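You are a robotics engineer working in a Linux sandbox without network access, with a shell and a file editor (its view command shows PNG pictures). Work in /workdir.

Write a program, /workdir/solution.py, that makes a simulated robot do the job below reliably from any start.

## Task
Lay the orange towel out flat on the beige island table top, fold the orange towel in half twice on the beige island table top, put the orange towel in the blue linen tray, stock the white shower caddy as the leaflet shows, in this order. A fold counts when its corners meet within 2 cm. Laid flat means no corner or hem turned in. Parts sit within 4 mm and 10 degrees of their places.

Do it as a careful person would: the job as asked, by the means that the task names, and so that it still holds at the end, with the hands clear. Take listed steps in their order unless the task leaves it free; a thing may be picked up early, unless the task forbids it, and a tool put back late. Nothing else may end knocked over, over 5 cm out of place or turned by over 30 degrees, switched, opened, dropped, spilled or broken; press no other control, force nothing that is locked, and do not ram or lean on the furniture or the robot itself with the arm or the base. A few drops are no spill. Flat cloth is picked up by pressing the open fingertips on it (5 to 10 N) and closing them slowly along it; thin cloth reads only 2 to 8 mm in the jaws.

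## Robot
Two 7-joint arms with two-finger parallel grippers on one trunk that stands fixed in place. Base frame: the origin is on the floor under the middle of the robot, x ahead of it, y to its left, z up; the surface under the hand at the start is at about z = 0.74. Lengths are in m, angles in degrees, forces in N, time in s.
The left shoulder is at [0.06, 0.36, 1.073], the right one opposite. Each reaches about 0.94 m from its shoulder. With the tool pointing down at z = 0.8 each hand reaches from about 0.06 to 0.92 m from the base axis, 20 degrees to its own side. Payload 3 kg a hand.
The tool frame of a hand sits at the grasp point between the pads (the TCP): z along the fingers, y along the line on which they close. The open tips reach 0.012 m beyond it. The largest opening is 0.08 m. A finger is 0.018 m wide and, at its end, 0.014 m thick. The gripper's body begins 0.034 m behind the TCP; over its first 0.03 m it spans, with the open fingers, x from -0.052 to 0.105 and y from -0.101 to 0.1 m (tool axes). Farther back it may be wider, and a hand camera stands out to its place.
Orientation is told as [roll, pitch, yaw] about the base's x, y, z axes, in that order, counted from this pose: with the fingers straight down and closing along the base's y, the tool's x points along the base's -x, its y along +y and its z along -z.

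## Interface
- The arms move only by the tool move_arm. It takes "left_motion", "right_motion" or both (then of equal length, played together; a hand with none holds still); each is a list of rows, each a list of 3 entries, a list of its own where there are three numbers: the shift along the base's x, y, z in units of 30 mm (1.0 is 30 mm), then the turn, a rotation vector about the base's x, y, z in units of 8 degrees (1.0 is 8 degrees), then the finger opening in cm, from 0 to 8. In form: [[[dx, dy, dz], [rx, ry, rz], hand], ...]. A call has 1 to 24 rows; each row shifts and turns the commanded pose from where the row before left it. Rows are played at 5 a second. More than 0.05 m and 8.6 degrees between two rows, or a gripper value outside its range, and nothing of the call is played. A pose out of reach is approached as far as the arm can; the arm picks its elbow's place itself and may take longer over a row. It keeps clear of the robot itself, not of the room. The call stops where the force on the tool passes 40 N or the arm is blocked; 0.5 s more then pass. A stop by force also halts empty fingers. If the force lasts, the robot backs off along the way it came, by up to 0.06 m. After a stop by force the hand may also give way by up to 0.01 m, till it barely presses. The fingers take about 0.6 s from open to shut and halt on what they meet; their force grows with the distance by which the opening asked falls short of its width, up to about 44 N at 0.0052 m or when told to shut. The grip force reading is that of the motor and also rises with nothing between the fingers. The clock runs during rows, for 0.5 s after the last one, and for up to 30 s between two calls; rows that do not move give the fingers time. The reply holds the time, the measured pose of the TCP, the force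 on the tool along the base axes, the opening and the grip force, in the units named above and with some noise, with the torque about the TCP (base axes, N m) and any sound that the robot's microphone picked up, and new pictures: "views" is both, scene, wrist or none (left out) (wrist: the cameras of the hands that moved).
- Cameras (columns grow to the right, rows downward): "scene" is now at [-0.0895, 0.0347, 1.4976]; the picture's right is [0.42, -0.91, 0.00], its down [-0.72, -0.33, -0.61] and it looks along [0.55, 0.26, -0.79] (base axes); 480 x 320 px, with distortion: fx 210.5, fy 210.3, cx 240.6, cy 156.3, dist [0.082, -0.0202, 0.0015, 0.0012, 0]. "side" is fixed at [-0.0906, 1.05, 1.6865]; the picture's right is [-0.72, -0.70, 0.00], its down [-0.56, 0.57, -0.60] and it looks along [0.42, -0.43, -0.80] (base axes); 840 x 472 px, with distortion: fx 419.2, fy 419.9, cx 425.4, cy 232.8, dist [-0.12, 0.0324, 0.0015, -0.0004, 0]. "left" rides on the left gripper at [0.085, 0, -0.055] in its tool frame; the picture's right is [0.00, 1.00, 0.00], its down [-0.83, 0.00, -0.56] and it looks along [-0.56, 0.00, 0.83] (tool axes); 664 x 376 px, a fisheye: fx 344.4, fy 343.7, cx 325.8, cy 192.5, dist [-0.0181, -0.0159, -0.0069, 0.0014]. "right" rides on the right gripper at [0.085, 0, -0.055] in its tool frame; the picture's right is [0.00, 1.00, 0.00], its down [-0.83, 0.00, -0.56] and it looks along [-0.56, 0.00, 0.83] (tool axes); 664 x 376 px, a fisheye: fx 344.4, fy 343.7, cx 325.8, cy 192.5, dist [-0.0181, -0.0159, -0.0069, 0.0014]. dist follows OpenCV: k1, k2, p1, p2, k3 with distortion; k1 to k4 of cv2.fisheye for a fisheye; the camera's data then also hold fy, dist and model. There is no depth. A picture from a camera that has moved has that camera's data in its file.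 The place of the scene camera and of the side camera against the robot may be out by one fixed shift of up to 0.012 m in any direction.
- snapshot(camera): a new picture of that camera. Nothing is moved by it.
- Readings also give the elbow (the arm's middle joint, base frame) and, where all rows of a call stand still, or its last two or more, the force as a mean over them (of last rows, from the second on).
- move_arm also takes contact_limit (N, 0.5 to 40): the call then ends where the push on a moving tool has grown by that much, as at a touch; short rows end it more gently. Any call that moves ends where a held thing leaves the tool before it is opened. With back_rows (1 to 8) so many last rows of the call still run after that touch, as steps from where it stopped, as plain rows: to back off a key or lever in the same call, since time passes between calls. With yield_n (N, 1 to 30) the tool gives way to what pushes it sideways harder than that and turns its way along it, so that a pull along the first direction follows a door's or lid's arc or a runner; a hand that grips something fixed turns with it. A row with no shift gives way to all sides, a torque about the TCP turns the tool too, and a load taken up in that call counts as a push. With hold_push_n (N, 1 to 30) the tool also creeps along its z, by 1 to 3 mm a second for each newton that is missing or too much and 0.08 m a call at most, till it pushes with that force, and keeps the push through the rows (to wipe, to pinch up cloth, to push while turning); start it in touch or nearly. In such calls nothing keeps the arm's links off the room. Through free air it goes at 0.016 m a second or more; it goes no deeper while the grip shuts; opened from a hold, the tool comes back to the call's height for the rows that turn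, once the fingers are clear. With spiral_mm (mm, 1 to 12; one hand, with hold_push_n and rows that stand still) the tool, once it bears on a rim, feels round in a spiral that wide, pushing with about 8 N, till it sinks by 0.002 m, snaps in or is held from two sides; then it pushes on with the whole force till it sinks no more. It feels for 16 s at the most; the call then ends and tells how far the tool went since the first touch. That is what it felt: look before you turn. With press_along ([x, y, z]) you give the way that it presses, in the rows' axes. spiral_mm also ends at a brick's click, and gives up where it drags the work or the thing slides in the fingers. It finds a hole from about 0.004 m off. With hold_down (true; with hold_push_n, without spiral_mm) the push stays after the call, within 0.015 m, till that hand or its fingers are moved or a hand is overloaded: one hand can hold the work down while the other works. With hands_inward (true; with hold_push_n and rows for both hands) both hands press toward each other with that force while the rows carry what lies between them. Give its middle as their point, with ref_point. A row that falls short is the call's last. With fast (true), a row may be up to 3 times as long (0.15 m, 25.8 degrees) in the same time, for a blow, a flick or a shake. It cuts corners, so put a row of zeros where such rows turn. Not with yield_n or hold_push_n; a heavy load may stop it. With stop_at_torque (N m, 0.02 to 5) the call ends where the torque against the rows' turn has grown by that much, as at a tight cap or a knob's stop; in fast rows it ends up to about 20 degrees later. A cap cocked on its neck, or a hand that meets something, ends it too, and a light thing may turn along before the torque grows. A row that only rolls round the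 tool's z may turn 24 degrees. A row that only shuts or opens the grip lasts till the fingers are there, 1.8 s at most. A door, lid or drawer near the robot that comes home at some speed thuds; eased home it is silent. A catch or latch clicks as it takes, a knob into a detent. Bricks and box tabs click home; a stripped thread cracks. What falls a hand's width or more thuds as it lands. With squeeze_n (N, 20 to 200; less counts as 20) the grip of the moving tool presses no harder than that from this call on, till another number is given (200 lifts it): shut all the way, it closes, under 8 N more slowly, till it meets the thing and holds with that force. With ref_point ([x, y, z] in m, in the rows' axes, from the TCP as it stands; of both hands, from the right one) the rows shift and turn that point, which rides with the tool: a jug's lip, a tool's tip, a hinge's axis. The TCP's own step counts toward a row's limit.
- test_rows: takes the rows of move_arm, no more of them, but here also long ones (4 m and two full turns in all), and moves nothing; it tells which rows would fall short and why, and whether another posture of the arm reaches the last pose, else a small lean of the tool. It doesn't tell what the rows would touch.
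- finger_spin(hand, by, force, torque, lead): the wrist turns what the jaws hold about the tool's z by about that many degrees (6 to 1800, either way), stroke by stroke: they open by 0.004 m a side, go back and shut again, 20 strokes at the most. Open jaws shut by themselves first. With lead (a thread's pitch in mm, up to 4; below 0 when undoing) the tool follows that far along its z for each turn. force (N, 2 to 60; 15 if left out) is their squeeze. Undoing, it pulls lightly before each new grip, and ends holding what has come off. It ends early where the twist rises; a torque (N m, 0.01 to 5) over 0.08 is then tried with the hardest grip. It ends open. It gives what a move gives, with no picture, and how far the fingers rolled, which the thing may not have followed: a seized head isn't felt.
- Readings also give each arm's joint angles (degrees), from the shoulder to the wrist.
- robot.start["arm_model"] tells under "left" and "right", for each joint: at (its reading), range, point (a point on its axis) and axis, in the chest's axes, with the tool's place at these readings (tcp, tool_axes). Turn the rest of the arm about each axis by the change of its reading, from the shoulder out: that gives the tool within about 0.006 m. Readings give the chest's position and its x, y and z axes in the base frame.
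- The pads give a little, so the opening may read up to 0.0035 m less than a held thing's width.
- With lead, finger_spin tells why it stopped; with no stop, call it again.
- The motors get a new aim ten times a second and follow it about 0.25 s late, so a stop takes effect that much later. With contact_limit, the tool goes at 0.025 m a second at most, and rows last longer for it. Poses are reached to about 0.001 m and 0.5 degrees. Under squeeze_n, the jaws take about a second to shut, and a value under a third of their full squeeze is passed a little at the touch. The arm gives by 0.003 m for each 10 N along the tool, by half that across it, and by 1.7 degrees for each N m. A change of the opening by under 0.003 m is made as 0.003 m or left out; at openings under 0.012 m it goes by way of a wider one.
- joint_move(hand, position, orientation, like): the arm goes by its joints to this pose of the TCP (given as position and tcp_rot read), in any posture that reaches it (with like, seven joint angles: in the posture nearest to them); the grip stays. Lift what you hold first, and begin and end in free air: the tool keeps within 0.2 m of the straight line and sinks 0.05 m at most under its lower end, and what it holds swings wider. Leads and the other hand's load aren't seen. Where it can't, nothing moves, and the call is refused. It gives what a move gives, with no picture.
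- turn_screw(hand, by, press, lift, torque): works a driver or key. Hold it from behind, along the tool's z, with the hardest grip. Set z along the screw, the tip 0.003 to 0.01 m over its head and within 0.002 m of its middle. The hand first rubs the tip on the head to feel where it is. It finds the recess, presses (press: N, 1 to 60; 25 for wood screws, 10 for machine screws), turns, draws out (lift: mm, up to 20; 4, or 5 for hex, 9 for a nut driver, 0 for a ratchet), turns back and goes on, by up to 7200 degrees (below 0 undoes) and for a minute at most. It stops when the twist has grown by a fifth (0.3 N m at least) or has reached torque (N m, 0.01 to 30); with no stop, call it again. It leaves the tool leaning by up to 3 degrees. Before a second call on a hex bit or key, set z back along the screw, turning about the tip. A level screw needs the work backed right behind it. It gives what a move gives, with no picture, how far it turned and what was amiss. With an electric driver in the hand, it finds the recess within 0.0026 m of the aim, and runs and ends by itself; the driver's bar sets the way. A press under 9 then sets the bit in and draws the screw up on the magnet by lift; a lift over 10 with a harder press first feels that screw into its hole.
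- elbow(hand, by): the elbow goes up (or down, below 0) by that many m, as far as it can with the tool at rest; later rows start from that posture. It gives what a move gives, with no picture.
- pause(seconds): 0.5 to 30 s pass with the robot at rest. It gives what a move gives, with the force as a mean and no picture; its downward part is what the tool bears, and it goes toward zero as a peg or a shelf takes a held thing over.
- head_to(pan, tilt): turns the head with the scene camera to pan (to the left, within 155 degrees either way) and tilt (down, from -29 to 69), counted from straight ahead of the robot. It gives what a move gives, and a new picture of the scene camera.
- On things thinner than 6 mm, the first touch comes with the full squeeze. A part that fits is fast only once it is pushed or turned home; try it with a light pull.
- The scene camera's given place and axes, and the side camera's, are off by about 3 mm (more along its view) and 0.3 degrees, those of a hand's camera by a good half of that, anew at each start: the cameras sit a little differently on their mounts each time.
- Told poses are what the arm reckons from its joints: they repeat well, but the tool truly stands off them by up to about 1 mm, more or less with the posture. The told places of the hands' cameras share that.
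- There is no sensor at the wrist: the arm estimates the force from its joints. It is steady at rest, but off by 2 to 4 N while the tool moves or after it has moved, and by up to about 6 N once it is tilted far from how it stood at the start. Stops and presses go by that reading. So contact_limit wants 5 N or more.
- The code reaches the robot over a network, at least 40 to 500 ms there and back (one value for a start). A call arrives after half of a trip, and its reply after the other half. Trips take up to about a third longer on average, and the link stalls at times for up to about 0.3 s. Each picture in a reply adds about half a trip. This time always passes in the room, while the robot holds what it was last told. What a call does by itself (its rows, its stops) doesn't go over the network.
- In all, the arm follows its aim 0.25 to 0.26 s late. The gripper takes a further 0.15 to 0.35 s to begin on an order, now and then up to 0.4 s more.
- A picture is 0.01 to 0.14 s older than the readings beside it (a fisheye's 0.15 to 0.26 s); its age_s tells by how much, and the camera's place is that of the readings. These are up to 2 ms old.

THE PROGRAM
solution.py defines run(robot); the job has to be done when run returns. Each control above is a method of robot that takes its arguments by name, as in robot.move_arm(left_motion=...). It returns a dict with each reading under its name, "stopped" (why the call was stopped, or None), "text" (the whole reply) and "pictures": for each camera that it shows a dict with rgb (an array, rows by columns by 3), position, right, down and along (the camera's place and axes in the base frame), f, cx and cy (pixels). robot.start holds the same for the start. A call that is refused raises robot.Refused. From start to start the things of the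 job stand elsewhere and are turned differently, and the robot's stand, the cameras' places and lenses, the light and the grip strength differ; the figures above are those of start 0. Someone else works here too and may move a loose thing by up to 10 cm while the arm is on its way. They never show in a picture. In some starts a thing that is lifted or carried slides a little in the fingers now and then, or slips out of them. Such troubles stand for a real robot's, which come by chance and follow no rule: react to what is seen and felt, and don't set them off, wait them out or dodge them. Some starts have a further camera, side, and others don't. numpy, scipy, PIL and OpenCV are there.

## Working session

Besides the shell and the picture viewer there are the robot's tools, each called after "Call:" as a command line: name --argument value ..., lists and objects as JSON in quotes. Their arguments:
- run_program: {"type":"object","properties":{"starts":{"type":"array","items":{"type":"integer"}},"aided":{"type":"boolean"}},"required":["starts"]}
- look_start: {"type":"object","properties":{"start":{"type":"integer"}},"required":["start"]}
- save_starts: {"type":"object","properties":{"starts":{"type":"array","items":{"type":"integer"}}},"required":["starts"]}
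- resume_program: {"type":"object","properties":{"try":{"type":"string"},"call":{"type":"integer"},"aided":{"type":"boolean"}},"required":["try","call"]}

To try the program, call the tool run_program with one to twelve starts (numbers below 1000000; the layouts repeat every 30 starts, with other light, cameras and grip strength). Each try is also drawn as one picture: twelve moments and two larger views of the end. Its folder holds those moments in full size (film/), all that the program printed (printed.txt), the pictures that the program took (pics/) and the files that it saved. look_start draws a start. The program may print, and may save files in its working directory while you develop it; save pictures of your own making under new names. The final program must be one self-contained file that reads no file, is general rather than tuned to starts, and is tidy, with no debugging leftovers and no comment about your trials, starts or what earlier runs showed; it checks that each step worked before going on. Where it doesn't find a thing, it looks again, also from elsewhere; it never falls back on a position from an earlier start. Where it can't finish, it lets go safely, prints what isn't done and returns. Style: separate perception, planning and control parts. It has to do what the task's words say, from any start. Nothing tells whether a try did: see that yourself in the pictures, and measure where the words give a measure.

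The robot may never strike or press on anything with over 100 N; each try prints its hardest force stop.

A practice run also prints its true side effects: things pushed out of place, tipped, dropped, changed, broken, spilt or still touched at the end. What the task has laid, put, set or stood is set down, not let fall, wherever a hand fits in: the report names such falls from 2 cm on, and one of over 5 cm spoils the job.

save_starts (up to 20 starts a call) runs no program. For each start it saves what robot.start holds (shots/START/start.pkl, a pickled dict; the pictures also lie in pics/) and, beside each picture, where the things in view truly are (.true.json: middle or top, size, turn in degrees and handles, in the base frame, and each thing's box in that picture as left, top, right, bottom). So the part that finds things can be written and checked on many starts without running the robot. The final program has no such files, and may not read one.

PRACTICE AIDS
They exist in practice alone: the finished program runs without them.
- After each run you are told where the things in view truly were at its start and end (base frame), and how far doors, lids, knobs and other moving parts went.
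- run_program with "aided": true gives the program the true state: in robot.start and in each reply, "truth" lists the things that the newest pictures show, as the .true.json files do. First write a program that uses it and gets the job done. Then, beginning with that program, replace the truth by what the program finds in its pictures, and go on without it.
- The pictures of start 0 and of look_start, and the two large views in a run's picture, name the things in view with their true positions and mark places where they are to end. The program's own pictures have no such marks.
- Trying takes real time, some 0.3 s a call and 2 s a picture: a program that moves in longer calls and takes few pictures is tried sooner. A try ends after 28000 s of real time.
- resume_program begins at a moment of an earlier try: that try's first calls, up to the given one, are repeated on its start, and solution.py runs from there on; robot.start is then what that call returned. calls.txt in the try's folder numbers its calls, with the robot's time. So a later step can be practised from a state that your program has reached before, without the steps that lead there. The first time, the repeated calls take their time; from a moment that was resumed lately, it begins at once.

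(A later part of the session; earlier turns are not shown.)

```bash
cd /workdir && cat src/b_see.py
```

```text
# ======================================================================================================
# Perception
# ======================================================================================================

# Colours as directions and least strengths in the plane (log red/green, log blue/green), counted from
# the table's own beige, so that neither brightness nor colour cast matters.
COLOURS = {"pink": (3, 78, 0.155), "purple": (56, 90, 0.45), "blue": (108, 152, 0.40), "green": (192, 228, 0.40),
           "yellow": (256, 287, 0.33), "orange": (289, 340, 0.30)}
BEIGE = np.array([0.06, -0.155])


class View:
    """A picture of a hand camera, with its geometry and its colours."""

    def __init__(self, picture, opening, mount=np.zeros(6)):
        self.rgb = np.asarray(picture["rgb"])
        u, _, vt = np.linalg.svd(np.array([picture["right"], picture["down"], picture["along"]], float))
        self.told = np.array(picture["position"], float), u @ vt
        self.focal = np.array([picture["f"], picture["fy"]])
        self.middle = np.array([picture["cx"], picture["cy"]])
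        self.distortion = np.array(picture["dist"], float)
        self.remount(mount)
        self.usable = self._usable(opening)
        self._measure_colours()

    def remount(self, mount):
        """Correct the camera's told pose by a shift and a turn in its own axes."""
        place, axes = self.told
        self.place, self.axes = place + mount[:3] @ axes, turn(mount[3:]).T @ axes

    def _stretch(self, angle):
        square = np.minimum(angle, 1.35) ** 2
        return 1 + square * np.polyval(self.distortion[::-1], square)

    def _pixels(self, local):
        off_axis = np.hypot(local[..., 0], local[..., 1]) + 1e-12
        angle = np.arctan2(off_axis, local[..., 2])
        return local[..., :2] * (angle * self._stretch(angle) / off_axis)[..., None] * self.focal + self.middle

    def project(self, points):
        return self._pixels((points - self.place) @ self.axes.T)

    def rays(self, pixels):
        flat = (pixels - self.middle) / self.focal
        radius = norm(flat) + 1e-12
        angle = radius
        for _ in range(8):
            angle = radius / self._stretch(angle)
        return np.concatenate([flat * (np.sin(angle) / radius)[..., None], np.cos(angle)[..., None]], -1) @ self.axes

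    def on_level(self, pixels, z):
        rays = self.rays(pixels)
        return self.place + rays * ((z - self.place[2]) / np.minimum(rays[..., 2], -1e-3))[..., None]

    def sample(self, image, points):
        """Values of a one-channel image where the points appear; 0 outside the picture."""
        pixels = self.project(points)
        return ndimage.map_coordinates(image, [pixels[..., 1], pixels[..., 0]], np.float32, order=1)

    def shows(self, points, solids=()):
        """Which points lie in the picture with neither the fingers nor one of the solids before them."""
        seen = self.sample(self.usable, points) > 0.99
        if solids:
            sight = points[:, None] + unit(self.place - points)[:, None] * np.arange(0.002, 0.13, 0.004)[:, None]
            seen &= clearance(sight, solids).min(1) > 0
        return seen

    def _usable(self, opening):
        """The part of the picture that is not taken by the lens's rim or the hand's own fingers."""
        height, width = self.rgb.shape[:2]
        columns, rows = np.meshgrid(np.arange(width), np.arange(height))
        usable = (norm((np.dstack([columns, rows]) - self.middle) / self.focal) < 1.0).astype(np.uint8)
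        for side, section in itertools.product((-1, 1), FINGER):
            points = section * (1, side, 1) + Y * side * opening / 2
            hull = cv2.convexHull(np.round(self._pixels((points - CAMERA_PLACE) @ CAMERA_AXES.T)).astype(np.int32))
            cv2.fillConvexPoly(usable, hull, 0)
        return cv2.erode(usable, np.ones((11, 11), np.uint8), borderType=cv2.BORDER_CONSTANT, borderValue=0)

    def _measure_colours(self):
        smooth = cv2.GaussianBlur(self.rgb.astype(np.float32), (0, 0), 0.8) + 3
        self.grey = self.rgb.astype(np.float32).mean(2)
        chroma = np.log(smooth[..., ::2] / smooth[..., 1:2])
        table = (norm(chroma - BEIGE) < 0.09) & (smooth[..., 1] > 110) & (self.usable > 0)
        enough = table.sum() > 5000
        self.chroma = chroma - (np.median(chroma[table], 0) if enough else BEIGE)
        self.light = smooth[..., 1] / (np.median(smooth[..., 1][table]) if enough else 180.0)
        self.strength = norm(self.chroma) * (smooth.max(2) > 35)
        self.hue = np.degrees(np.arctan2(self.chroma[..., 1], self.chroma[..., 0])) % 360

    def mask(self, colour):
        low, high, least = COLOURS[colour]
        mask = ((self.hue > low) & (self.hue < high) & (self.strength > least)).astype(np.uint8) & self.usable
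        if colour == "pink":
            mask &= (self.hue < 50) | (cv2.dilate(self.mask("purple"), np.ones((15, 15), np.uint8)) == 0)
        return cv2.morphologyEx(mask, cv2.MORPH_OPEN, np.ones((3, 3), np.uint8))

    def bare_table(self):
        return ((self.strength < 0.11) & (self.chroma[..., 1] < 0.06) & (self.light > 0.5)).astype(np.uint8) & self.usable


class Plan:
    """A level grid over the table, for laying pictures out as if seen from straight above."""

    def __init__(self, low, high, step, z):
        self.low, self.step = np.array(low[:2], float), step
        self.points = lattice(np.arange(low[0], high[0], step), np.arange(low[1], high[1], step), [z])[:, :, 0]

    def share(self, views, image_of):
        """For each cell: the share of the views seeing it that mark it, and the number that see it."""
        seen = sum(view.sample(view.usable, self.points) for view in views)
        marked = sum(view.sample(image_of(view), self.points) for view in views)
        return marked / np.maximum(seen, 0.5), seen

    def place(self, cells):
        """Places of (column, row) pairs, the way OpenCV gives them."""
        return self.low + np.asarray(cells, float)[..., ::-1] * self.step

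    def lookup(self, image, points):
        cells = (np.asarray(points)[..., :2] - self.low) / self.step
        return ndimage.map_coordinates(image.astype(np.float32), [cells[..., 0], cells[..., 1]], order=1)


# ---- The towel, the tray and the table's edge --------------------------------------------------------

Corner = namedtuple("Corner", "tip inward flaw")


def largest_patch(view, colour):
    """The pixels round the largest patch of a colour."""
    mask = view.mask(colour)
    if mask.sum() > 500:
        mask &= view.strength > 0.45 * np.percentile(view.strength[mask > 0], 60)
    pixels = max(cv2.findContours(mask, cv2.RETR_EXTERNAL, cv2.CHAIN_APPROX_NONE)[0], key=cv2.contourArea, default=None)
    if pixels is None or cv2.contourArea(pixels) < 1200:
        raise Trouble(f"no large {colour} thing is in view")
    return pixels[:, 0]


class Outline:
    """The rim of the largest patch of a colour, laid on a level, as points 1 mm apart that run to the left."""

    def __init__(self, view, colour, z):
        self.view, pixels = view, largest_patch(view, colour)
        points = view.on_level(ndimage.gaussian_filter1d(pixels.astype(float), 1.2, axis=0, mode="wrap"), z).clip(-2, 2)
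        hidden = cv2.dilate(1 - view.usable, np.ones((7, 7), np.uint8))[pixels[:, 1], pixels[:, 0]]
        run = np.append(0, np.cumsum(norm(np.diff(points, axis=0))))
        marks = np.arange(0, run[-1], 0.001)
        self.points = np.column_stack([np.interp(marks, run, column) for column in points.T])
        self.hidden = np.interp(marks, run, hidden) > 0
        self.area = np.cross(self.points, np.roll(self.points, -1, 0))[:, 2].sum() / 2
        if self.area < 0:
            self.points, self.hidden, self.area = self.points[::-1], self.hidden[::-1], -self.area
        self.middle = (self.points.min(0) + self.points.max(0)) / 2

    def _opening(self, near, far):
        """At each point: the angle between the rim's chords from near to far mm on either side, and its bisector."""
        ahead, behind = (unit(np.roll(self.points, side * far, 0) - np.roll(self.points, side * near, 0)) for side in (-1, 1))
        return np.degrees(np.arctan2(np.cross(ahead, behind)[:, 2], (ahead * behind).sum(1))) % 360, ahead + behind

    def corners(self):
        """The pointed places, those first that look most like a true corner of the cloth."""
        angles, inward = self._opening(0, 30)
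        flaws = np.abs(self._opening(16, 36)[0] - 89) + np.abs(self._opening(4, 16)[0] - 96)
        pointed = (angles == ndimage.minimum_filter1d(angles, 60, mode="wrap")) & (angles < 150)
        pointed &= ~ndimage.maximum_filter1d(self.hidden, 30, mode="wrap")
        return [Corner(self.points[index], heading(inward[index]), flaws[index])
                for index in sorted(np.nonzero(pointed)[0], key=flaws.__getitem__)]


class Rectangle:
    """The rectangle whose sides follow an outline; its x is the axis nearest to the base's x."""

    def __init__(self, outline):
        angle = wrap(cv2.minAreaRect(outline.points[:, :2].astype(np.float32))[2], 90)
        for _ in range(3):
            self.rotation = turn(angle * Z)
            local = (outline.points @ self.rotation)[:, :2]
            low, high = local.min(0), local.max(0)
            self.extent = high - low
            shares = (local - (low + high) / 2) / self.extent
            sides, slopes = [], []
            for axis, sign in itertools.product((0, 1), (-1, 1)):
                side = local[(sign * shares[:, axis] > 0.2) & (np.abs(shares[:, 1 - axis]) < 0.38)]
                if len(side) < 20:
                    raise Trouble("the outline is no rectangle")
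                sides.append(np.median(side[:, axis]))
                slopes.append(np.polyfit(side[:, 1 - axis], side[:, axis], 1)[0] * (1 if axis else -1))
            angle += np.degrees(np.average(slopes, weights=np.repeat(self.extent[::-1] ** 2, 2)))
        self.yaw, sides = heading(self.rotation[:, 0]), np.reshape(sides, (2, 2))
        self.size = sides[:, 1] - sides[:, 0]
        self.middle = self.rotation @ at_height(sides.mean(1), outline.middle[2])
        self.corners = self.middle + np.array([at_height(self.size / 2 * signs, 0) for signs in
                                               ((-1, -1), (1, -1), (1, 1), (-1, 1))]) @ self.rotation.T
        self.corner_gaps = norm(self.corners[:, None] - outline.points).min(1)
        self.bulge = np.abs(Solid(self.middle, (*self.size / 2, 1), self.rotation).distance(outline.points)).max()
        self.whole = not outline.hidden.any()


def hanging_length(view, held):
    """How far the towel hangs down from the point where it is held, seen from its side."""
    try:
        rays = view.rays(largest_patch(view, "orange").astype(float))
    except Trouble:
        return 0.25
    heights = view.place[2] + rays[:, 2] * abs(held[1] - view.place[1]) / np.maximum(np.abs(rays[:, 1]), 0.05)
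    return float(np.clip(held[2] - heights.min(), 0.25, np.hypot(TOWEL_LENGTH, TOWEL_WIDTH) - 0.025))


def front_edge(view, tray):
    """The x at which the table begins, from the step from the dark floor to the beige top before the tray."""
    front = tray.corners[:, 0].min()
    plan = Plan((front - 0.16, tray.middle[1] - 0.05), (front - 0.008, tray.middle[1] + 0.3), 0.001, TABLE_Z)
    seen = view.sample(view.usable, plan.points) > 0.99
    rises = np.diff(view.sample(view.light, plan.points), axis=0) * (seen[1:] & seen[:-1])
    rises = ndimage.gaussian_filter1d(np.median(rises, 1), 1.5)
    if rises.max() < 0.02:
        raise Trouble("the table's front edge is not in view")
    return plan.points[rises.argmax(), 0, 0]


# ---- The items for the caddy -------------------------------------------------------------------------

def colour_patches(view, colour):
    """The patches of a colour small enough to be (part of) an item, and the mask of the larger ones."""
    count, labels, stats, centres = cv2.connectedComponentsWithStats(view.mask(colour))
    distance = norm(view.on_level(centres[1:], BOARD_Z + 0.03) - view.place)
    large = stats[1:, 2:4].max(1) / view.focal[0] * distance > 0.16
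    small = np.isin(labels, np.arange(1, count)[~large & (stats[1:, 4] >= 12)])
    return labels * small, np.isin(labels, np.arange(1, count)[large])


class Silhouette:
    """An item's coloured part in one view, as planes through the camera that touch it all round."""

    def __init__(self, view, item, near, radius):
        self.view, self.normals = view, np.empty((0, 3))
        labels = colour_patches(view, item.colour)[0]
        self.mask = (labels > 0).astype(np.uint8)
        rows, columns = np.nonzero(labels)
        rays = view.rays(np.stack([columns, rows], -1).astype(float))
        close = norm(np.cross(rays, near - view.place)) < radius
        index = labels[rows, columns]
        own = np.bincount(index, close, labels.max() + 1) > 0.5 * np.bincount(index, minlength=labels.max() + 1)
        rays = rays[own[index]]
        if len(rays) < 40:
            return
        ahead = unit(rays.mean(0))
        across = unit(np.cross(ahead, view.axes[1]))
        angles = np.radians(np.arange(0, 360, 10.0))[:, None]
        outward = np.cos(angles) * across + np.sin(angles) * np.cross(ahead, across)
        slopes = (rays / (rays @ ahead)[:, None] @ outward.T).max(0) + 0.2 / view.focal[0]
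        self.normals = unit(outward - slopes[:, None] * ahead)


def fit_pose(item, pose, silhouettes, freedoms, others, spreads=(0.003, 0.0)):
    """Move a pose till the item's hull touches the planes of the silhouettes.

    Each row of freedoms is a shift and a turn by one standard deviation.  Returns the pose and the
    misfit, from 0 (all planes are touched) to 1.
    """
    amounts, moved, misfit = np.zeros(len(freedoms)), pose, 1.0
    for spread in spreads:
        hull = item.hull @ moved[1].T + moved[0]
        hiding = [*others, *(part.placed(moved) for part in item.trim)]
        planes = []
        for silhouette in silhouettes:
            view = silhouette.view
            normals = silhouette.normals[view.shows(hull, hiding)[(hull @ silhouette.normals.T).argmax(0)]]
            noise = np.full(len(normals), 0.0002 + 0.8 * norm(moved[0] - view.place) / view.focal[0])
            planes.append(np.column_stack([normals, normals @ view.place, noise]))
        planes = np.vstack(planes)
        if len(planes) < 8:
            return moved, 1.0
        normals, offsets, noise = planes[:, :3], planes[:, 3], planes[:, 4]
        for _ in range(6):
            arms = item.hull @ moved[1].T
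            arms = arms[(arms @ normals.T).argmax(0)]
            gaps = ((arms + moved[0]) * normals).sum(1) - offsets
            slopes = np.hstack([normals, np.radians(np.cross(arms, normals))]) @ freedoms.T
            weights = 1 / (spread ** 2 + noise ** 2 + gaps ** 2)
            amounts -= np.linalg.solve(slopes.T * weights @ slopes + np.eye(len(amounts)),
                                       slopes.T @ (weights * gaps) + amounts)
            motion = amounts @ freedoms
            moved = pose[0] + motion[:3], turn(motion[3:]) @ pose[1]
        misfit = np.mean(gaps ** 2 / (gaps ** 2 + 4 * noise ** 2))
    return moved, misfit


def paint_misfit(item, pose, silhouettes, others):
    """Share of the item's visible surface that lacks the colour, or has it where the label should be."""
    spots, normals = item.spots @ pose[1].T + pose[0], item.spot_normals @ pose[1].T
    hiding = [*others, *(part.placed(pose) for part in item.trim)]
    wrong = []
    for silhouette in silhouettes:
        view = silhouette.view
        seen = ((unit(view.place - spots) * normals).sum(1) > 0.35) & view.shows(spots, hiding)
        wrong.extend((view.sample(silhouette.mask, spots[seen]) > 0.5) != item.spot_tinted[seen])
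    return np.mean(wrong) if wrong else 0.0


def bristle_texture(item, pose, views):
    """How strongly the brightness ripples along the strip where the bristles would be."""
    strip = lattice(np.arange(-0.026, 0.026, 0.0013), [0.0], item.height / 2 - np.array([0.003, 0.005, 0.007]))
    strip = strip[:, 0] @ pose[1].T + pose[0] + Z * 0.005
    ripples = [np.median(np.abs(np.diff(np.log(view.sample(view.grey, strip).mean(1) + 10), 2)))
               for view in views if view.shows(strip.reshape(-1, 3)).all()]
    return np.mean(ripples) if ripples else 0.0


def is_upright(pose, within=3.0):
    return pose[1][2, 2] > np.cos(np.radians(within))


def levelled(item, rotation):
    """The nearest rotation in which the item rests on level ground."""
    up = rotation[2]
    if item.round:
        level = Z * np.sign(up[2]) if abs(up[2]) > 0.7 else unit(up * (1, 1, 0))
    else:
        level = np.sign(up) * (np.abs(up) == np.abs(up).max())
    axis = np.cross(rotation @ level, Z)
    return turn(unit(axis) * np.degrees(np.arcsin(norm(axis)))) @ rotation


def resting(item, place, rotation, ground):
    return at_height(place, ground + item.reach_down(rotation)), rotation


SLIDING = np.diag([0.03, 0.03, 0, 0, 0, 30])[[0, 1, 5]]
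LEANING = np.diag([0.03, 0.03, 0.002, 10, 10, 30])


def settle(item, pose, silhouettes, others):
    """The best fit with the item level on the table, level on the board, or leaning on the board's edge."""
    rotation = levelled(item, pose[1])
    level, misfit = min((fit_pose(item, resting(item, pose[0], rotation, ground), silhouettes, SLIDING, others)
                         for ground in (TABLE_Z, BOARD_Z)), key=lambda fit: fit[1])
    leaning = fit_pose(item, level, silhouettes, LEANING, others)[0]
    leaning, leaning_misfit = fit_pose(item, resting(item, *leaning, TABLE_Z), silhouettes, LEANING, others)
    tilt = norm(turn_between(levelled(item, leaning[1]), leaning[1]))
    return (leaning, leaning_misfit) if 5 < tilt < 35 and leaning_misfit < misfit - 0.06 else (level, misfit)


def refine_item(item, pose, views, others):
    """The item's pose if the views, and the last one in particular, show it near the given one; else None."""
    silhouettes = [Silhouette(view, item, pose[0], item.height * 0.7) for view in views]
    found, misfit = settle(item, pose, silhouettes, others)
    latest = fit_pose(item, found, silhouettes[-1:], SLIDING * 1e-6, others, (0.0,))[1]
    sound = max(misfit, latest) < 0.5 and paint_misfit(item, found, silhouettes, others) < 0.3
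    return found if sound and norm(found[0] - pose[0]) < 0.02 else None


def likely_places(item, views, low, high):
    """The places that lie close to a patch of the item's colour in the most views."""
    points = lattice(np.arange(low[0], high[0], 0.008), np.arange(low[1], high[1], 0.008),
                     np.arange(TABLE_Z + 0.012, BOARD_Z + item.height * 0.7, 0.01)).reshape(-1, 3)
    scores = np.zeros(len(points))
    for view in views:
        labels, large = colour_patches(view, item.colour)
        apart = view.sample(ndimage.distance_transform_edt(labels == 0), points) * norm(points - view.place) / view.focal[0]
        scores += view.sample(view.usable & ~large, points) * (np.exp(-(apart / 0.02) ** 2) - 0.25) * labels.any()
    places = []
    while len(places) < 3 and scores.max() > 1.0:
        near = norm(points - points[scores.argmax()]) < 0.06
        places.append(points[near & (scores > 0.8 * scores.max())].mean(0))
        scores[near] = 0
    return places


def find_item(item, views, low, high, others):
    """Search the region for an item in any of the ways in which it can rest; None if it is not there."""
    best = 0.75, None
    for place in likely_places(item, views, low, high):
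        silhouettes = [Silhouette(view, item, place, item.height * 0.9) for view in views]
        if sum(len(silhouette.normals) > 0 for silhouette in silhouettes) < 2:
            continue
        fits = []
        for rest in item.rests:
            span = 180 if not item.round else 360 if rest[2, 2] < 0.5 else 1
            for yaw in range(0, span, 45):
                start = resting(item, place, turn(yaw * Z) @ rest, (TABLE_Z + BOARD_Z) / 2)
                pose, misfit = fit_pose(item, start, silhouettes, SLIDING, others, (0.012, 0.003))
                fits.append((misfit + paint_misfit(item, pose, silhouettes, others), pose))
        for _, start in sorted(fits, key=lambda fit: fit[0])[:4]:
            pose, misfit = settle(item, start, silhouettes, others)
            misfit += paint_misfit(item, pose, silhouettes, others)
            if misfit < best[0]:
                best = misfit, pose
    return best[1] if best[1] is None or item.round else top_side_up(item, best[1], views)


def top_side_up(item, pose, views):
    """Of the two poses that give a block the same silhouettes, the one with its top at the right end."""
    flipped = pose[0] - pose[1][:, 2] * item.bristles, pose[1] @ turn(180 * Y)
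    if abs(pose[1][2, 2]) > 0.7:
        return pose if pose[1][2, 2] > 0 else flipped
    return max(pose, flipped, key=lambda either: bristle_texture(item, either, views) if item.bristles else 0)


# ---- The caddy ---------------------------------------------------------------------------------------

def caddy_rims():
    """Points on the pockets' rims in the caddy's frame, and at each the direction into the pocket."""
    points, inward = [], []
    for item in ITEMS:
        middle, half = at_height(item.pocket, 0), item.size[1::-1] / 2 + POCKET_PLAY
        if item.round:
            spokes = [toward(angle) for angle in range(0, 360, 15)]
            points += [middle + spoke * half[0] for spoke in spokes]
            inward += [-spoke for spoke in spokes]
            continue
        for side in (-1, 1):
            for along in np.linspace(-0.85, 0.85, 9):
                points.append(middle + X * side * half[0] + Y * along * half[1])
                inward.append(-X * side)
            for along in np.linspace(-0.6, 0.6, 4):
                points.append(middle + Y * side * half[1] + X * along * half[0])
                inward.append(-Y * side)
    return np.array(points), np.array(inward)


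RIM_POINTS, RIM_INWARD = caddy_rims()


def spot_caddy(views, low, high):
    """Rough pose of the caddy, by matching its white top and dark pockets; None if nothing matches."""
    plan = Plan(low, high, 0.003, CADDY_TOP_Z)
    whiteness = plan.share(views, lambda view: np.clip(view.light - 2 * view.strength, 0, 1.3) * view.usable)[0]
    cells = lattice(*[np.arange(-38, 39) * plan.step] * 2, [0.0])[:, :, 0]
    holes = [Solid(at_height(item.pocket, 0), (*(item.size[1::-1] / 2 + POCKET_PLAY), 1), round_=item.round)
             for item in ITEMS]
    best = 0.45, None
    for yaw in range(-90, 91, 5):
        local = cells @ turn(yaw * Z)
        outside = Solid((0, 0, 0), (*CADDY_SIZE[:2] / 2, 1)).distance(local)
        white = (outside < 0) & (clearance(local, holes) > 0)
        template = np.where(outside < 0.006, white - white[outside < 0.006].mean(), 0).astype(np.float32)
        scores = cv2.matchTemplate(whiteness.astype(np.float32), template, cv2.TM_CCORR) / (template ** 2).sum()
        _, score, _, cell = cv2.minMaxLoc(scores)
        if score > best[0] * 0.5 and (best[1] is None or score > best[0]):
            best = score, (at_height(plan.place(np.array(cell) + 38), CADDY_TOP_Z), turn(yaw * Z))
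    return best[1]


def rim_pixels(view, caddy, others, search):
    """Which rim points the view shows as a step from bright to dark, and the pixels of these steps."""
    points, inward = RIM_POINTS @ caddy[1].T + caddy[0], RIM_INWARD @ caddy[1].T
    step = 0.00025
    offsets = np.arange(-search - 0.001, search + 0.001, step)
    lines = points[:, None] + inward[:, None] * offsets[:, None]
    drops = -ndimage.gaussian_filter1d(view.sample(view.grey, lines), 0.0006 / step, axis=1, order=1, mode="nearest")
    peak = drops[:, 4:-4].argmax(1) + 4
    before, top, after = (drops[np.arange(len(peak)), peak + shift] for shift in (-1, 0, 1))
    offset = offsets[peak] + step * np.clip(0.5 * (before - after) / np.minimum(before - 2 * top + after, -1e-6), -1, 1)
    found = points + inward * offset[:, None]
    good = (top > 2.0) & (top >= np.maximum(before, after)) & (view.sample(view.strength, found) < 0.3)
    for shift in (-0.002, 0.002):
        good &= view.shows(found + inward * shift, others)
    return np.nonzero(good)[0], view.project(found[good])


def fit_caddy(caddy, views, others, mount, calibrate=False):
    """Refine the caddy's pose on its rims and, if asked, the camera's mount with it.

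    Returns the pose and the mount, or None if the rims are not where they should be.
    """
    scale = np.array([0.02, 0.02, 10, 0.0003] + [0.0015] * 3 + [0.2] * 3)
    start, first_mount = caddy, mount

    def apply(amounts):
        change = np.pad(amounts, (0, 10 - len(amounts))) * scale
        for view in views:
            view.remount(first_mount + change[4:])
        return (start[0] + at_height(change, 0), turn(change[2] * Z) @ start[1]), first_mount + change[4:], change[3]

    def gaps(amounts, rims):
        (middle, rotation), _, bloom = apply(amounts)
        return np.concatenate([(((view.on_level(pixels, middle[2]) - middle) @ rotation - RIM_POINTS[index])
                                * RIM_INWARD[index]).sum(1) - bloom for view, (index, pixels) in zip(views, rims)])

    def costs(amounts, rims, spread):
        return np.concatenate([np.arcsinh(gaps(amounts, rims) / spread), amounts])

    amounts = np.zeros(10 if calibrate else 4)
    for search, spread in ((0.007, 0.002), (0.003, 0.0007), (0.0015, 0.0004)):
        rims = [rim_pixels(view, caddy, others, search) for view in views]
        if sum(len(index) for index, _ in rims) < 20:
            break
        amounts = optimize.least_squares(costs, amounts, args=(rims, spread), diff_step=1e-4, max_nfev=15).x
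        caddy, mount, _ = apply(amounts)
    else:
        expected = sum(view.shows(RIM_POINTS @ caddy[1].T + caddy[0], others).sum() for view in views)
        if (np.abs(gaps(amounts, rims)) < 0.0008).sum() > max(18, 0.45 * expected):
            return caddy, mount
    apply(amounts * 0)
    return None
```

```bash
cd /workdir && cat src/c_plan.py src/d_arms.py
```

```text
# ======================================================================================================
# Planning
# ======================================================================================================

SHOULDERS = {LEFT: np.array([0.06, 0.36, 1.073]), RIGHT: np.array([0.06, -0.36, 1.073])}
INWARD = {LEFT: -1, RIGHT: 1}
OTHER = {LEFT: RIGHT, RIGHT: LEFT}
SHORTEST_SPAN, LONGEST_SPAN = 0.245, 0.70
MOST_TWIST = 152.0
SIGHT_ANGLE = 23.0


# ---- What the arms can reach -------------------------------------------------------------------------

def span(hand, pose):
    """The distance from the shoulder to the wrist that a pose asks for."""
    along = pose[1][:, 2]
    back = SHOULDERS[hand] - (pose[0] - 0.207 * along)
    return np.hypot(back @ along, norm(np.cross(back, along)) - 0.088)


def middle_yaw(hand, place):
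    """The yaw at which the last joint stands in the middle of its range."""
    return heading(place - SHOULDERS[hand]) + 45 * INWARD[hand]


def lean_and_yaw(hand, pose):
    """A pose's rotation as a lean (a rotation vector) after a yaw that the wrist reaches without a full turn."""
    along = pose[1][:, 2]
    lean = unit(np.cross(-Z, along)) * np.degrees(np.arccos(np.clip(-along[2], -1, 1)))
    middle = middle_yaw(hand, pose[0])
    return lean, middle + wrap(heading(-(turn(-lean) @ pose[1])[:, 0]) - middle)


def strain(hand, pose):
    """By how many m the pose stretches or cramps the arm too much; 0 if it is in easy reach."""
    length = span(hand, pose)
    return max(0.0, length - LONGEST_SPAN, SHORTEST_SPAN - length)


def twist(hand, pose):
    return abs(lean_and_yaw(hand, pose)[1] - middle_yaw(hand, pose[0]))


def eased(hand, place, yaw):
    """The pose at a place that leans least, away from the shoulder or toward it, and is in easy reach."""
    middle = middle_yaw(hand, place)
    upright = tool(middle + np.clip(wrap(yaw - middle), -MOST_TWIST, MOST_TWIST))
    axis = unit(np.cross(-Z, place - SHOULDERS[hand]))
    poses = ((place, turn(axis * lean) @ upright) for lean in sorted(range(-50, 61, 2), key=abs))
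    return min(poses, key=lambda pose: strain(hand, pose))


def pressing(hand, place, yaw, freedom=45):
    """A pose in reach with both fingertips level, as near as can be to upright at that yaw."""
    def cost(option):
        pose = place, tool(yaw + option[0], option[1])
        return abs(option[0]) / 30 + abs(option[1]) / 15 + 300 * strain(hand, pose) + max(0, twist(hand, pose) - MOST_TWIST)

    change, pitch = min(itertools.product(range(-freedom, freedom + 1, 15), range(-25, 41, 5)), key=cost)
    return place, tool(yaw + change, pitch)


def apart(middle, gap, splay=0.0):
    """Poses of both hands at the ends of a line along y, facing each other and turned by splay to the robot."""
    return {hand: eased(hand, middle - Y * INWARD[hand] * gap / 2, INWARD[hand] * (90 + splay)) for hand in INWARD}


def along_crease(middle, gap, pitch=0.0, yaw=0.0):
    """Poses of both hands on a crease, their fingers pitched toward the robot as far as both arms allow."""
    line = toward(yaw + 90)

    def poses(option):
        return {hand: (middle - line * side * gap / 2, turn(line * option[0]) @ tool(yaw + 90 * side, -lean))
                for (hand, side), lean in zip(INWARD.items(), option[1:])}

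    def cost(option):
        return abs(option[0] - pitch) + 0.7 * sum(option[1:]) + 3000 * sum(strain(*each) for each in poses(option).items())

    return poses(min(itertools.product(np.arange(-20, 56, 5), (3, 9, 15), (3, 9, 15)), key=cost))


def viewpoint(hand, target, yaw, distance, slant=0.0):
    """A pose whose camera has the target in the clear part of its picture, seen as steeply as reach allows."""
    def pose(angle):
        rotation = tool(yaw, SIGHT_ANGLE - angle)
        return target - rotation @ (turn(-SIGHT_ANGLE * Y) @ Z * distance + CAMERA_PLACE), rotation

    return min(map(pose, np.arange(slant, slant + 45, 3)), key=lambda either: strain(hand, either))


def rows_between(hand, start, end, count):
    """So many poses from after start up to end; the wrist goes the way round that it can."""
    (lean0, yaw0), (lean1, yaw1) = lean_and_yaw(hand, start), lean_and_yaw(hand, end)
    return [(start[0] + (end[0] - start[0]) * share, turn(lean0 + (lean1 - lean0) * share) @ tool(yaw0 + (yaw1 - yaw0) * share))
            for share in np.arange(1, count + 1) / count]


def rows_needed(hand, start, end, step, angle_step):
    """How many rows it takes to keep each within the step and the angle step."""
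    poses = [start, *rows_between(hand, start, end, 6)]
    angle = 6 * max(norm(turn_between(a[1], b[1])) for a, b in zip(poses, poses[1:]))
    return max(1, int(np.ceil(max(norm(end[0] - start[0]) / step, angle / angle_step))))


def raised(pose, height):
    return pose[0] + Z * height, pose[1]


class Table:
    """Where the work goes on: the front edge, the tray, and the free lane for the towel to the tray's left."""

    def __init__(self, edge, tray):
        self.edge, self.tray = edge, tray
        self.lane = tray.corners[:, 1].max() + TOWEL_WIDTH / 2 + 0.028

    def spot(self, ahead, aside, z):
        """The point so far beyond the front edge and to the left of the lane's middle."""
        return np.array([self.edge + ahead, self.lane + aside, z])

    def is_free(self, place):
        """Whether the fingers can press on the table there."""
        return place[0] > self.edge - 0.008 and place[1] > self.lane - 0.165

    def rest(self, hand):
        """A pose that keeps the hand out of the lane and out of the other camera's way."""
        return eased(hand, self.spot(0.14, -0.33 * INWARD[hand], 1.02), 45 * INWARD[hand])


# ---- The towel ---------------------------------------------------------------------------------------

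def corner_grasp(hand, corner, change=0.0):
    """The pose that pinches up a ridge along a corner's bisector, or turned from it by so much."""
    place = at_height(corner.tip + toward(corner.inward) * 0.034, TABLE_Z + 0.015)
    return pressing(hand, place, corner.inward + change, 0 if change else 45)


def flat_sheet(outline):
    """The outline's rectangle if it has the towel's full size, with straight sides and no corner turned in."""
    try:
        sheet = Rectangle(outline)
    except Trouble:
        return None
    full = np.abs(sheet.size - (TOWEL_LENGTH, TOWEL_WIDTH - 0.005)).max() < 0.012
    return sheet if full and sheet.bulge < 0.012 and sheet.corner_gaps.max() < 0.009 else None


def short_hem(outline, inward, table):
    """Two clean corners, by hand, that end a short hem from which the cloth lies toward that heading."""
    corners = [corner for corner in outline.corners() if corner.flaw < 35 and table.is_free(corner.tip)]
    for left, right in itertools.permutations(corners, 2):
        hem = {LEFT: left, RIGHT: right}
        line = left.tip - right.tip
        if 0.23 < norm(line) < 0.315 and abs(heading(line) - 90) < 30 and all(
                abs(wrap(corner.inward - inward + INWARD[hand] * 45)) < 35 and not strain(hand, corner_grasp(hand, corner))
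                for hand, corner in hem.items()):
            return hem
    return None


# ======================================================================================================
# Control
# ======================================================================================================

OPEN, SHUT = 0.08, 0.0
EASY_POSTURES = {LEFT: [0, 0, 0, 110, 0, 70, 0], RIGHT: [45, 10, 0, 110, 0, 60, 0]}


class Arms:
    """The robot's two arms, driven by poses."""

    def __init__(self, robot):
        self.robot, self.reading = robot, robot.start
        self.grips = {hand: OPEN if self.opening(hand) > 0.02 else SHUT for hand in INWARD}
        self.mounts = {hand: np.zeros(6) for hand in INWARD}

    def pose(self, hand):
        roll, pitch, yaw = self.reading[hand + "_tcp_rot"]
        return np.array(self.reading[hand + "_position"], float), tool(yaw, pitch, roll)

    def place(self, hand):
        return self.pose(hand)[0]

    def opening(self, hand):
        return self.reading[hand + "_opening"]

    def holds(self, hand):
        return self.grips[hand] == SHUT and self.opening(hand) > 0.002

    def _call(self, control, **arguments):
        try:
            return getattr(self.robot, control)(**arguments)
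        except self.robot.Refused as refusal:
            raise Trouble(f"{control} was refused: {refusal}") from refusal

    def _rows(self, hand, poses, grips):
        return [[((b[0] - a[0]) / 0.03).tolist(), (turn_between(a[1], b[1]) / 8).tolist(), float(grip) * 100]
                for a, b, grip in zip([self.pose(hand), *poses], poses, grips)]

    def _play(self, rows, **options):
        """Play the rows of one or both hands; returns why they were stopped, or None."""
        for first in range(0, len(next(iter(rows.values()))), 24):
            self.reading = self._call("move_arm", **options,
                                      **{hand + "_motion": own[first:first + 24] for hand, own in rows.items()})
            if self.reading["stopped"]:
                break
        return self.reading["stopped"]

    def move(self, *goals, step=0.045, grip=None, within=0.025, **options):
        """Go through the goals, each a dict of hands and poses.  Returns whether a contact limit ended it."""
        hands = list(goals[0])
        paths = {hand: [self.pose(hand)] for hand in hands}
        for goal in goals:
            count = max(rows_needed(hand, paths[hand][-1], goal[hand], step, 8.2) for hand in hands)
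            for hand in hands:
                paths[hand] += rows_between(hand, paths[hand][-1], goal[hand], count)
        if grip is not None:
            self.grips.update(dict.fromkeys(hands, grip))
        holding = [hand for hand in hands if self.holds(hand) and grip is None]
        stop = self._play({hand: self._rows(hand, path[1:], itertools.repeat(self.grips[hand]))
                           for hand, path in paths.items()}, **options)
        for hand in holding:
            if not self.holds(hand):
                raise Trouble(f"the {hand} hand lost what it held")
        if stop and "contact_limit" in options and "as was asked" in stop:
            return True
        if stop:
            raise Trouble(stop)
        for hand in hands:
            if norm(self.place(hand) - goals[-1][hand][0]) > within:
                raise Trouble(f"the {hand} hand fell short of its goal")
        return False

    def follow(self, hand, *poses, **options):
        return self.move(*({hand: pose} for pose in poses), **options)

    def fingers(self, hands, grips, **options):
        """Stand still for one row for each of the openings."""
        self.grips.update(dict.fromkeys(hands, grips[-1]))
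        return self._play({hand: self._rows(hand, [self.pose(hand)] * len(grips), grips) for hand in hands}, **options)

    def wait(self, hand, rows):
        self.fingers([hand], [self.grips[hand]] * rows)

    def travel(self, goal, height=0.92, **options):
        """Go to the goal by way of a height at which the hands clear everything on the table."""
        def lifted(poses):
            return {hand: raised(pose, max(0.0, height - pose[0][2])) for hand, pose in poses.items()}

        start = {hand: self.pose(hand) for hand in goal}
        stops = [lifted(poses) for poses in (start, goal) if any(pose[0][2] < height - 0.005 for pose in poses.values())]
        self.move(*stops, goal, **options)

    def unwind(self, hand, pose):
        """Go to a pose in free air, bringing the elbow and the wrist back to an easy posture."""
        self.travel({hand: raised(self.pose(hand), max(0.0, 0.95 - self.place(hand)[2]))}, within=0.1)
        angles = Rotation.from_matrix(pose[1] @ tool()).as_euler("xyz", degrees=True)
        try:
            self.reading = self._call("joint_move", hand=hand, position=pose[0].tolist(), orientation=angles.tolist(),
                                      like=EASY_POSTURES[hand])
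        except Trouble:
            self.follow(hand, pose, within=0.1)

    def reaches(self, hand, poses):
        """Whether the arm would get through these poses from where it stands."""
        path = [self.pose(hand)]
        for pose in poses:
            path += rows_between(hand, path[-1], pose, rows_needed(hand, path[-1], pose, 1.0, 75.0))
        rows = self._rows(hand, path[1:25], itertools.repeat(self.grips[hand]))
        return "every row is in reach" in self._call("test_rows", **{hand + "_motion": rows})["text"]

    def look(self, hand):
        picture = self._call("snapshot", camera=hand)["pictures"][hand]
        return View(picture, self.opening(hand), self.mounts[hand])

    def look_from(self, hand, pose, **options):
        self.travel({hand: pose}, within=0.1, **options)
        self.wait(hand, 1)
        return self.look(hand)


def survey_table(arms):
    """Find the tray and the table's front edge."""
    for ahead, aside in ((0.52, -0.1), (0.5, 0.2), (0.55, -0.45), (0.7, -0.2)):
        target = np.array([ahead, aside, TRAY_RIM_Z])
        try:
            for _ in range(3):
                outline = Outline(arms.look_from(RIGHT, viewpoint(RIGHT, target, 90, 0.42), grip=OPEN), "blue", TRAY_RIM_Z)
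                if norm(outline.middle - target) < 0.05 and not outline.hidden.any():
                    tray = Rectangle(outline)
                    if np.abs(tray.size - TRAY_SIZE).max() < 0.02:
                        return Table(front_edge(outline.view, tray), tray)
                target = outline.middle
        except Trouble as trouble:
            print(f"Looking again for the tray: {trouble}")
    raise Trouble("the linen tray was not found")
```

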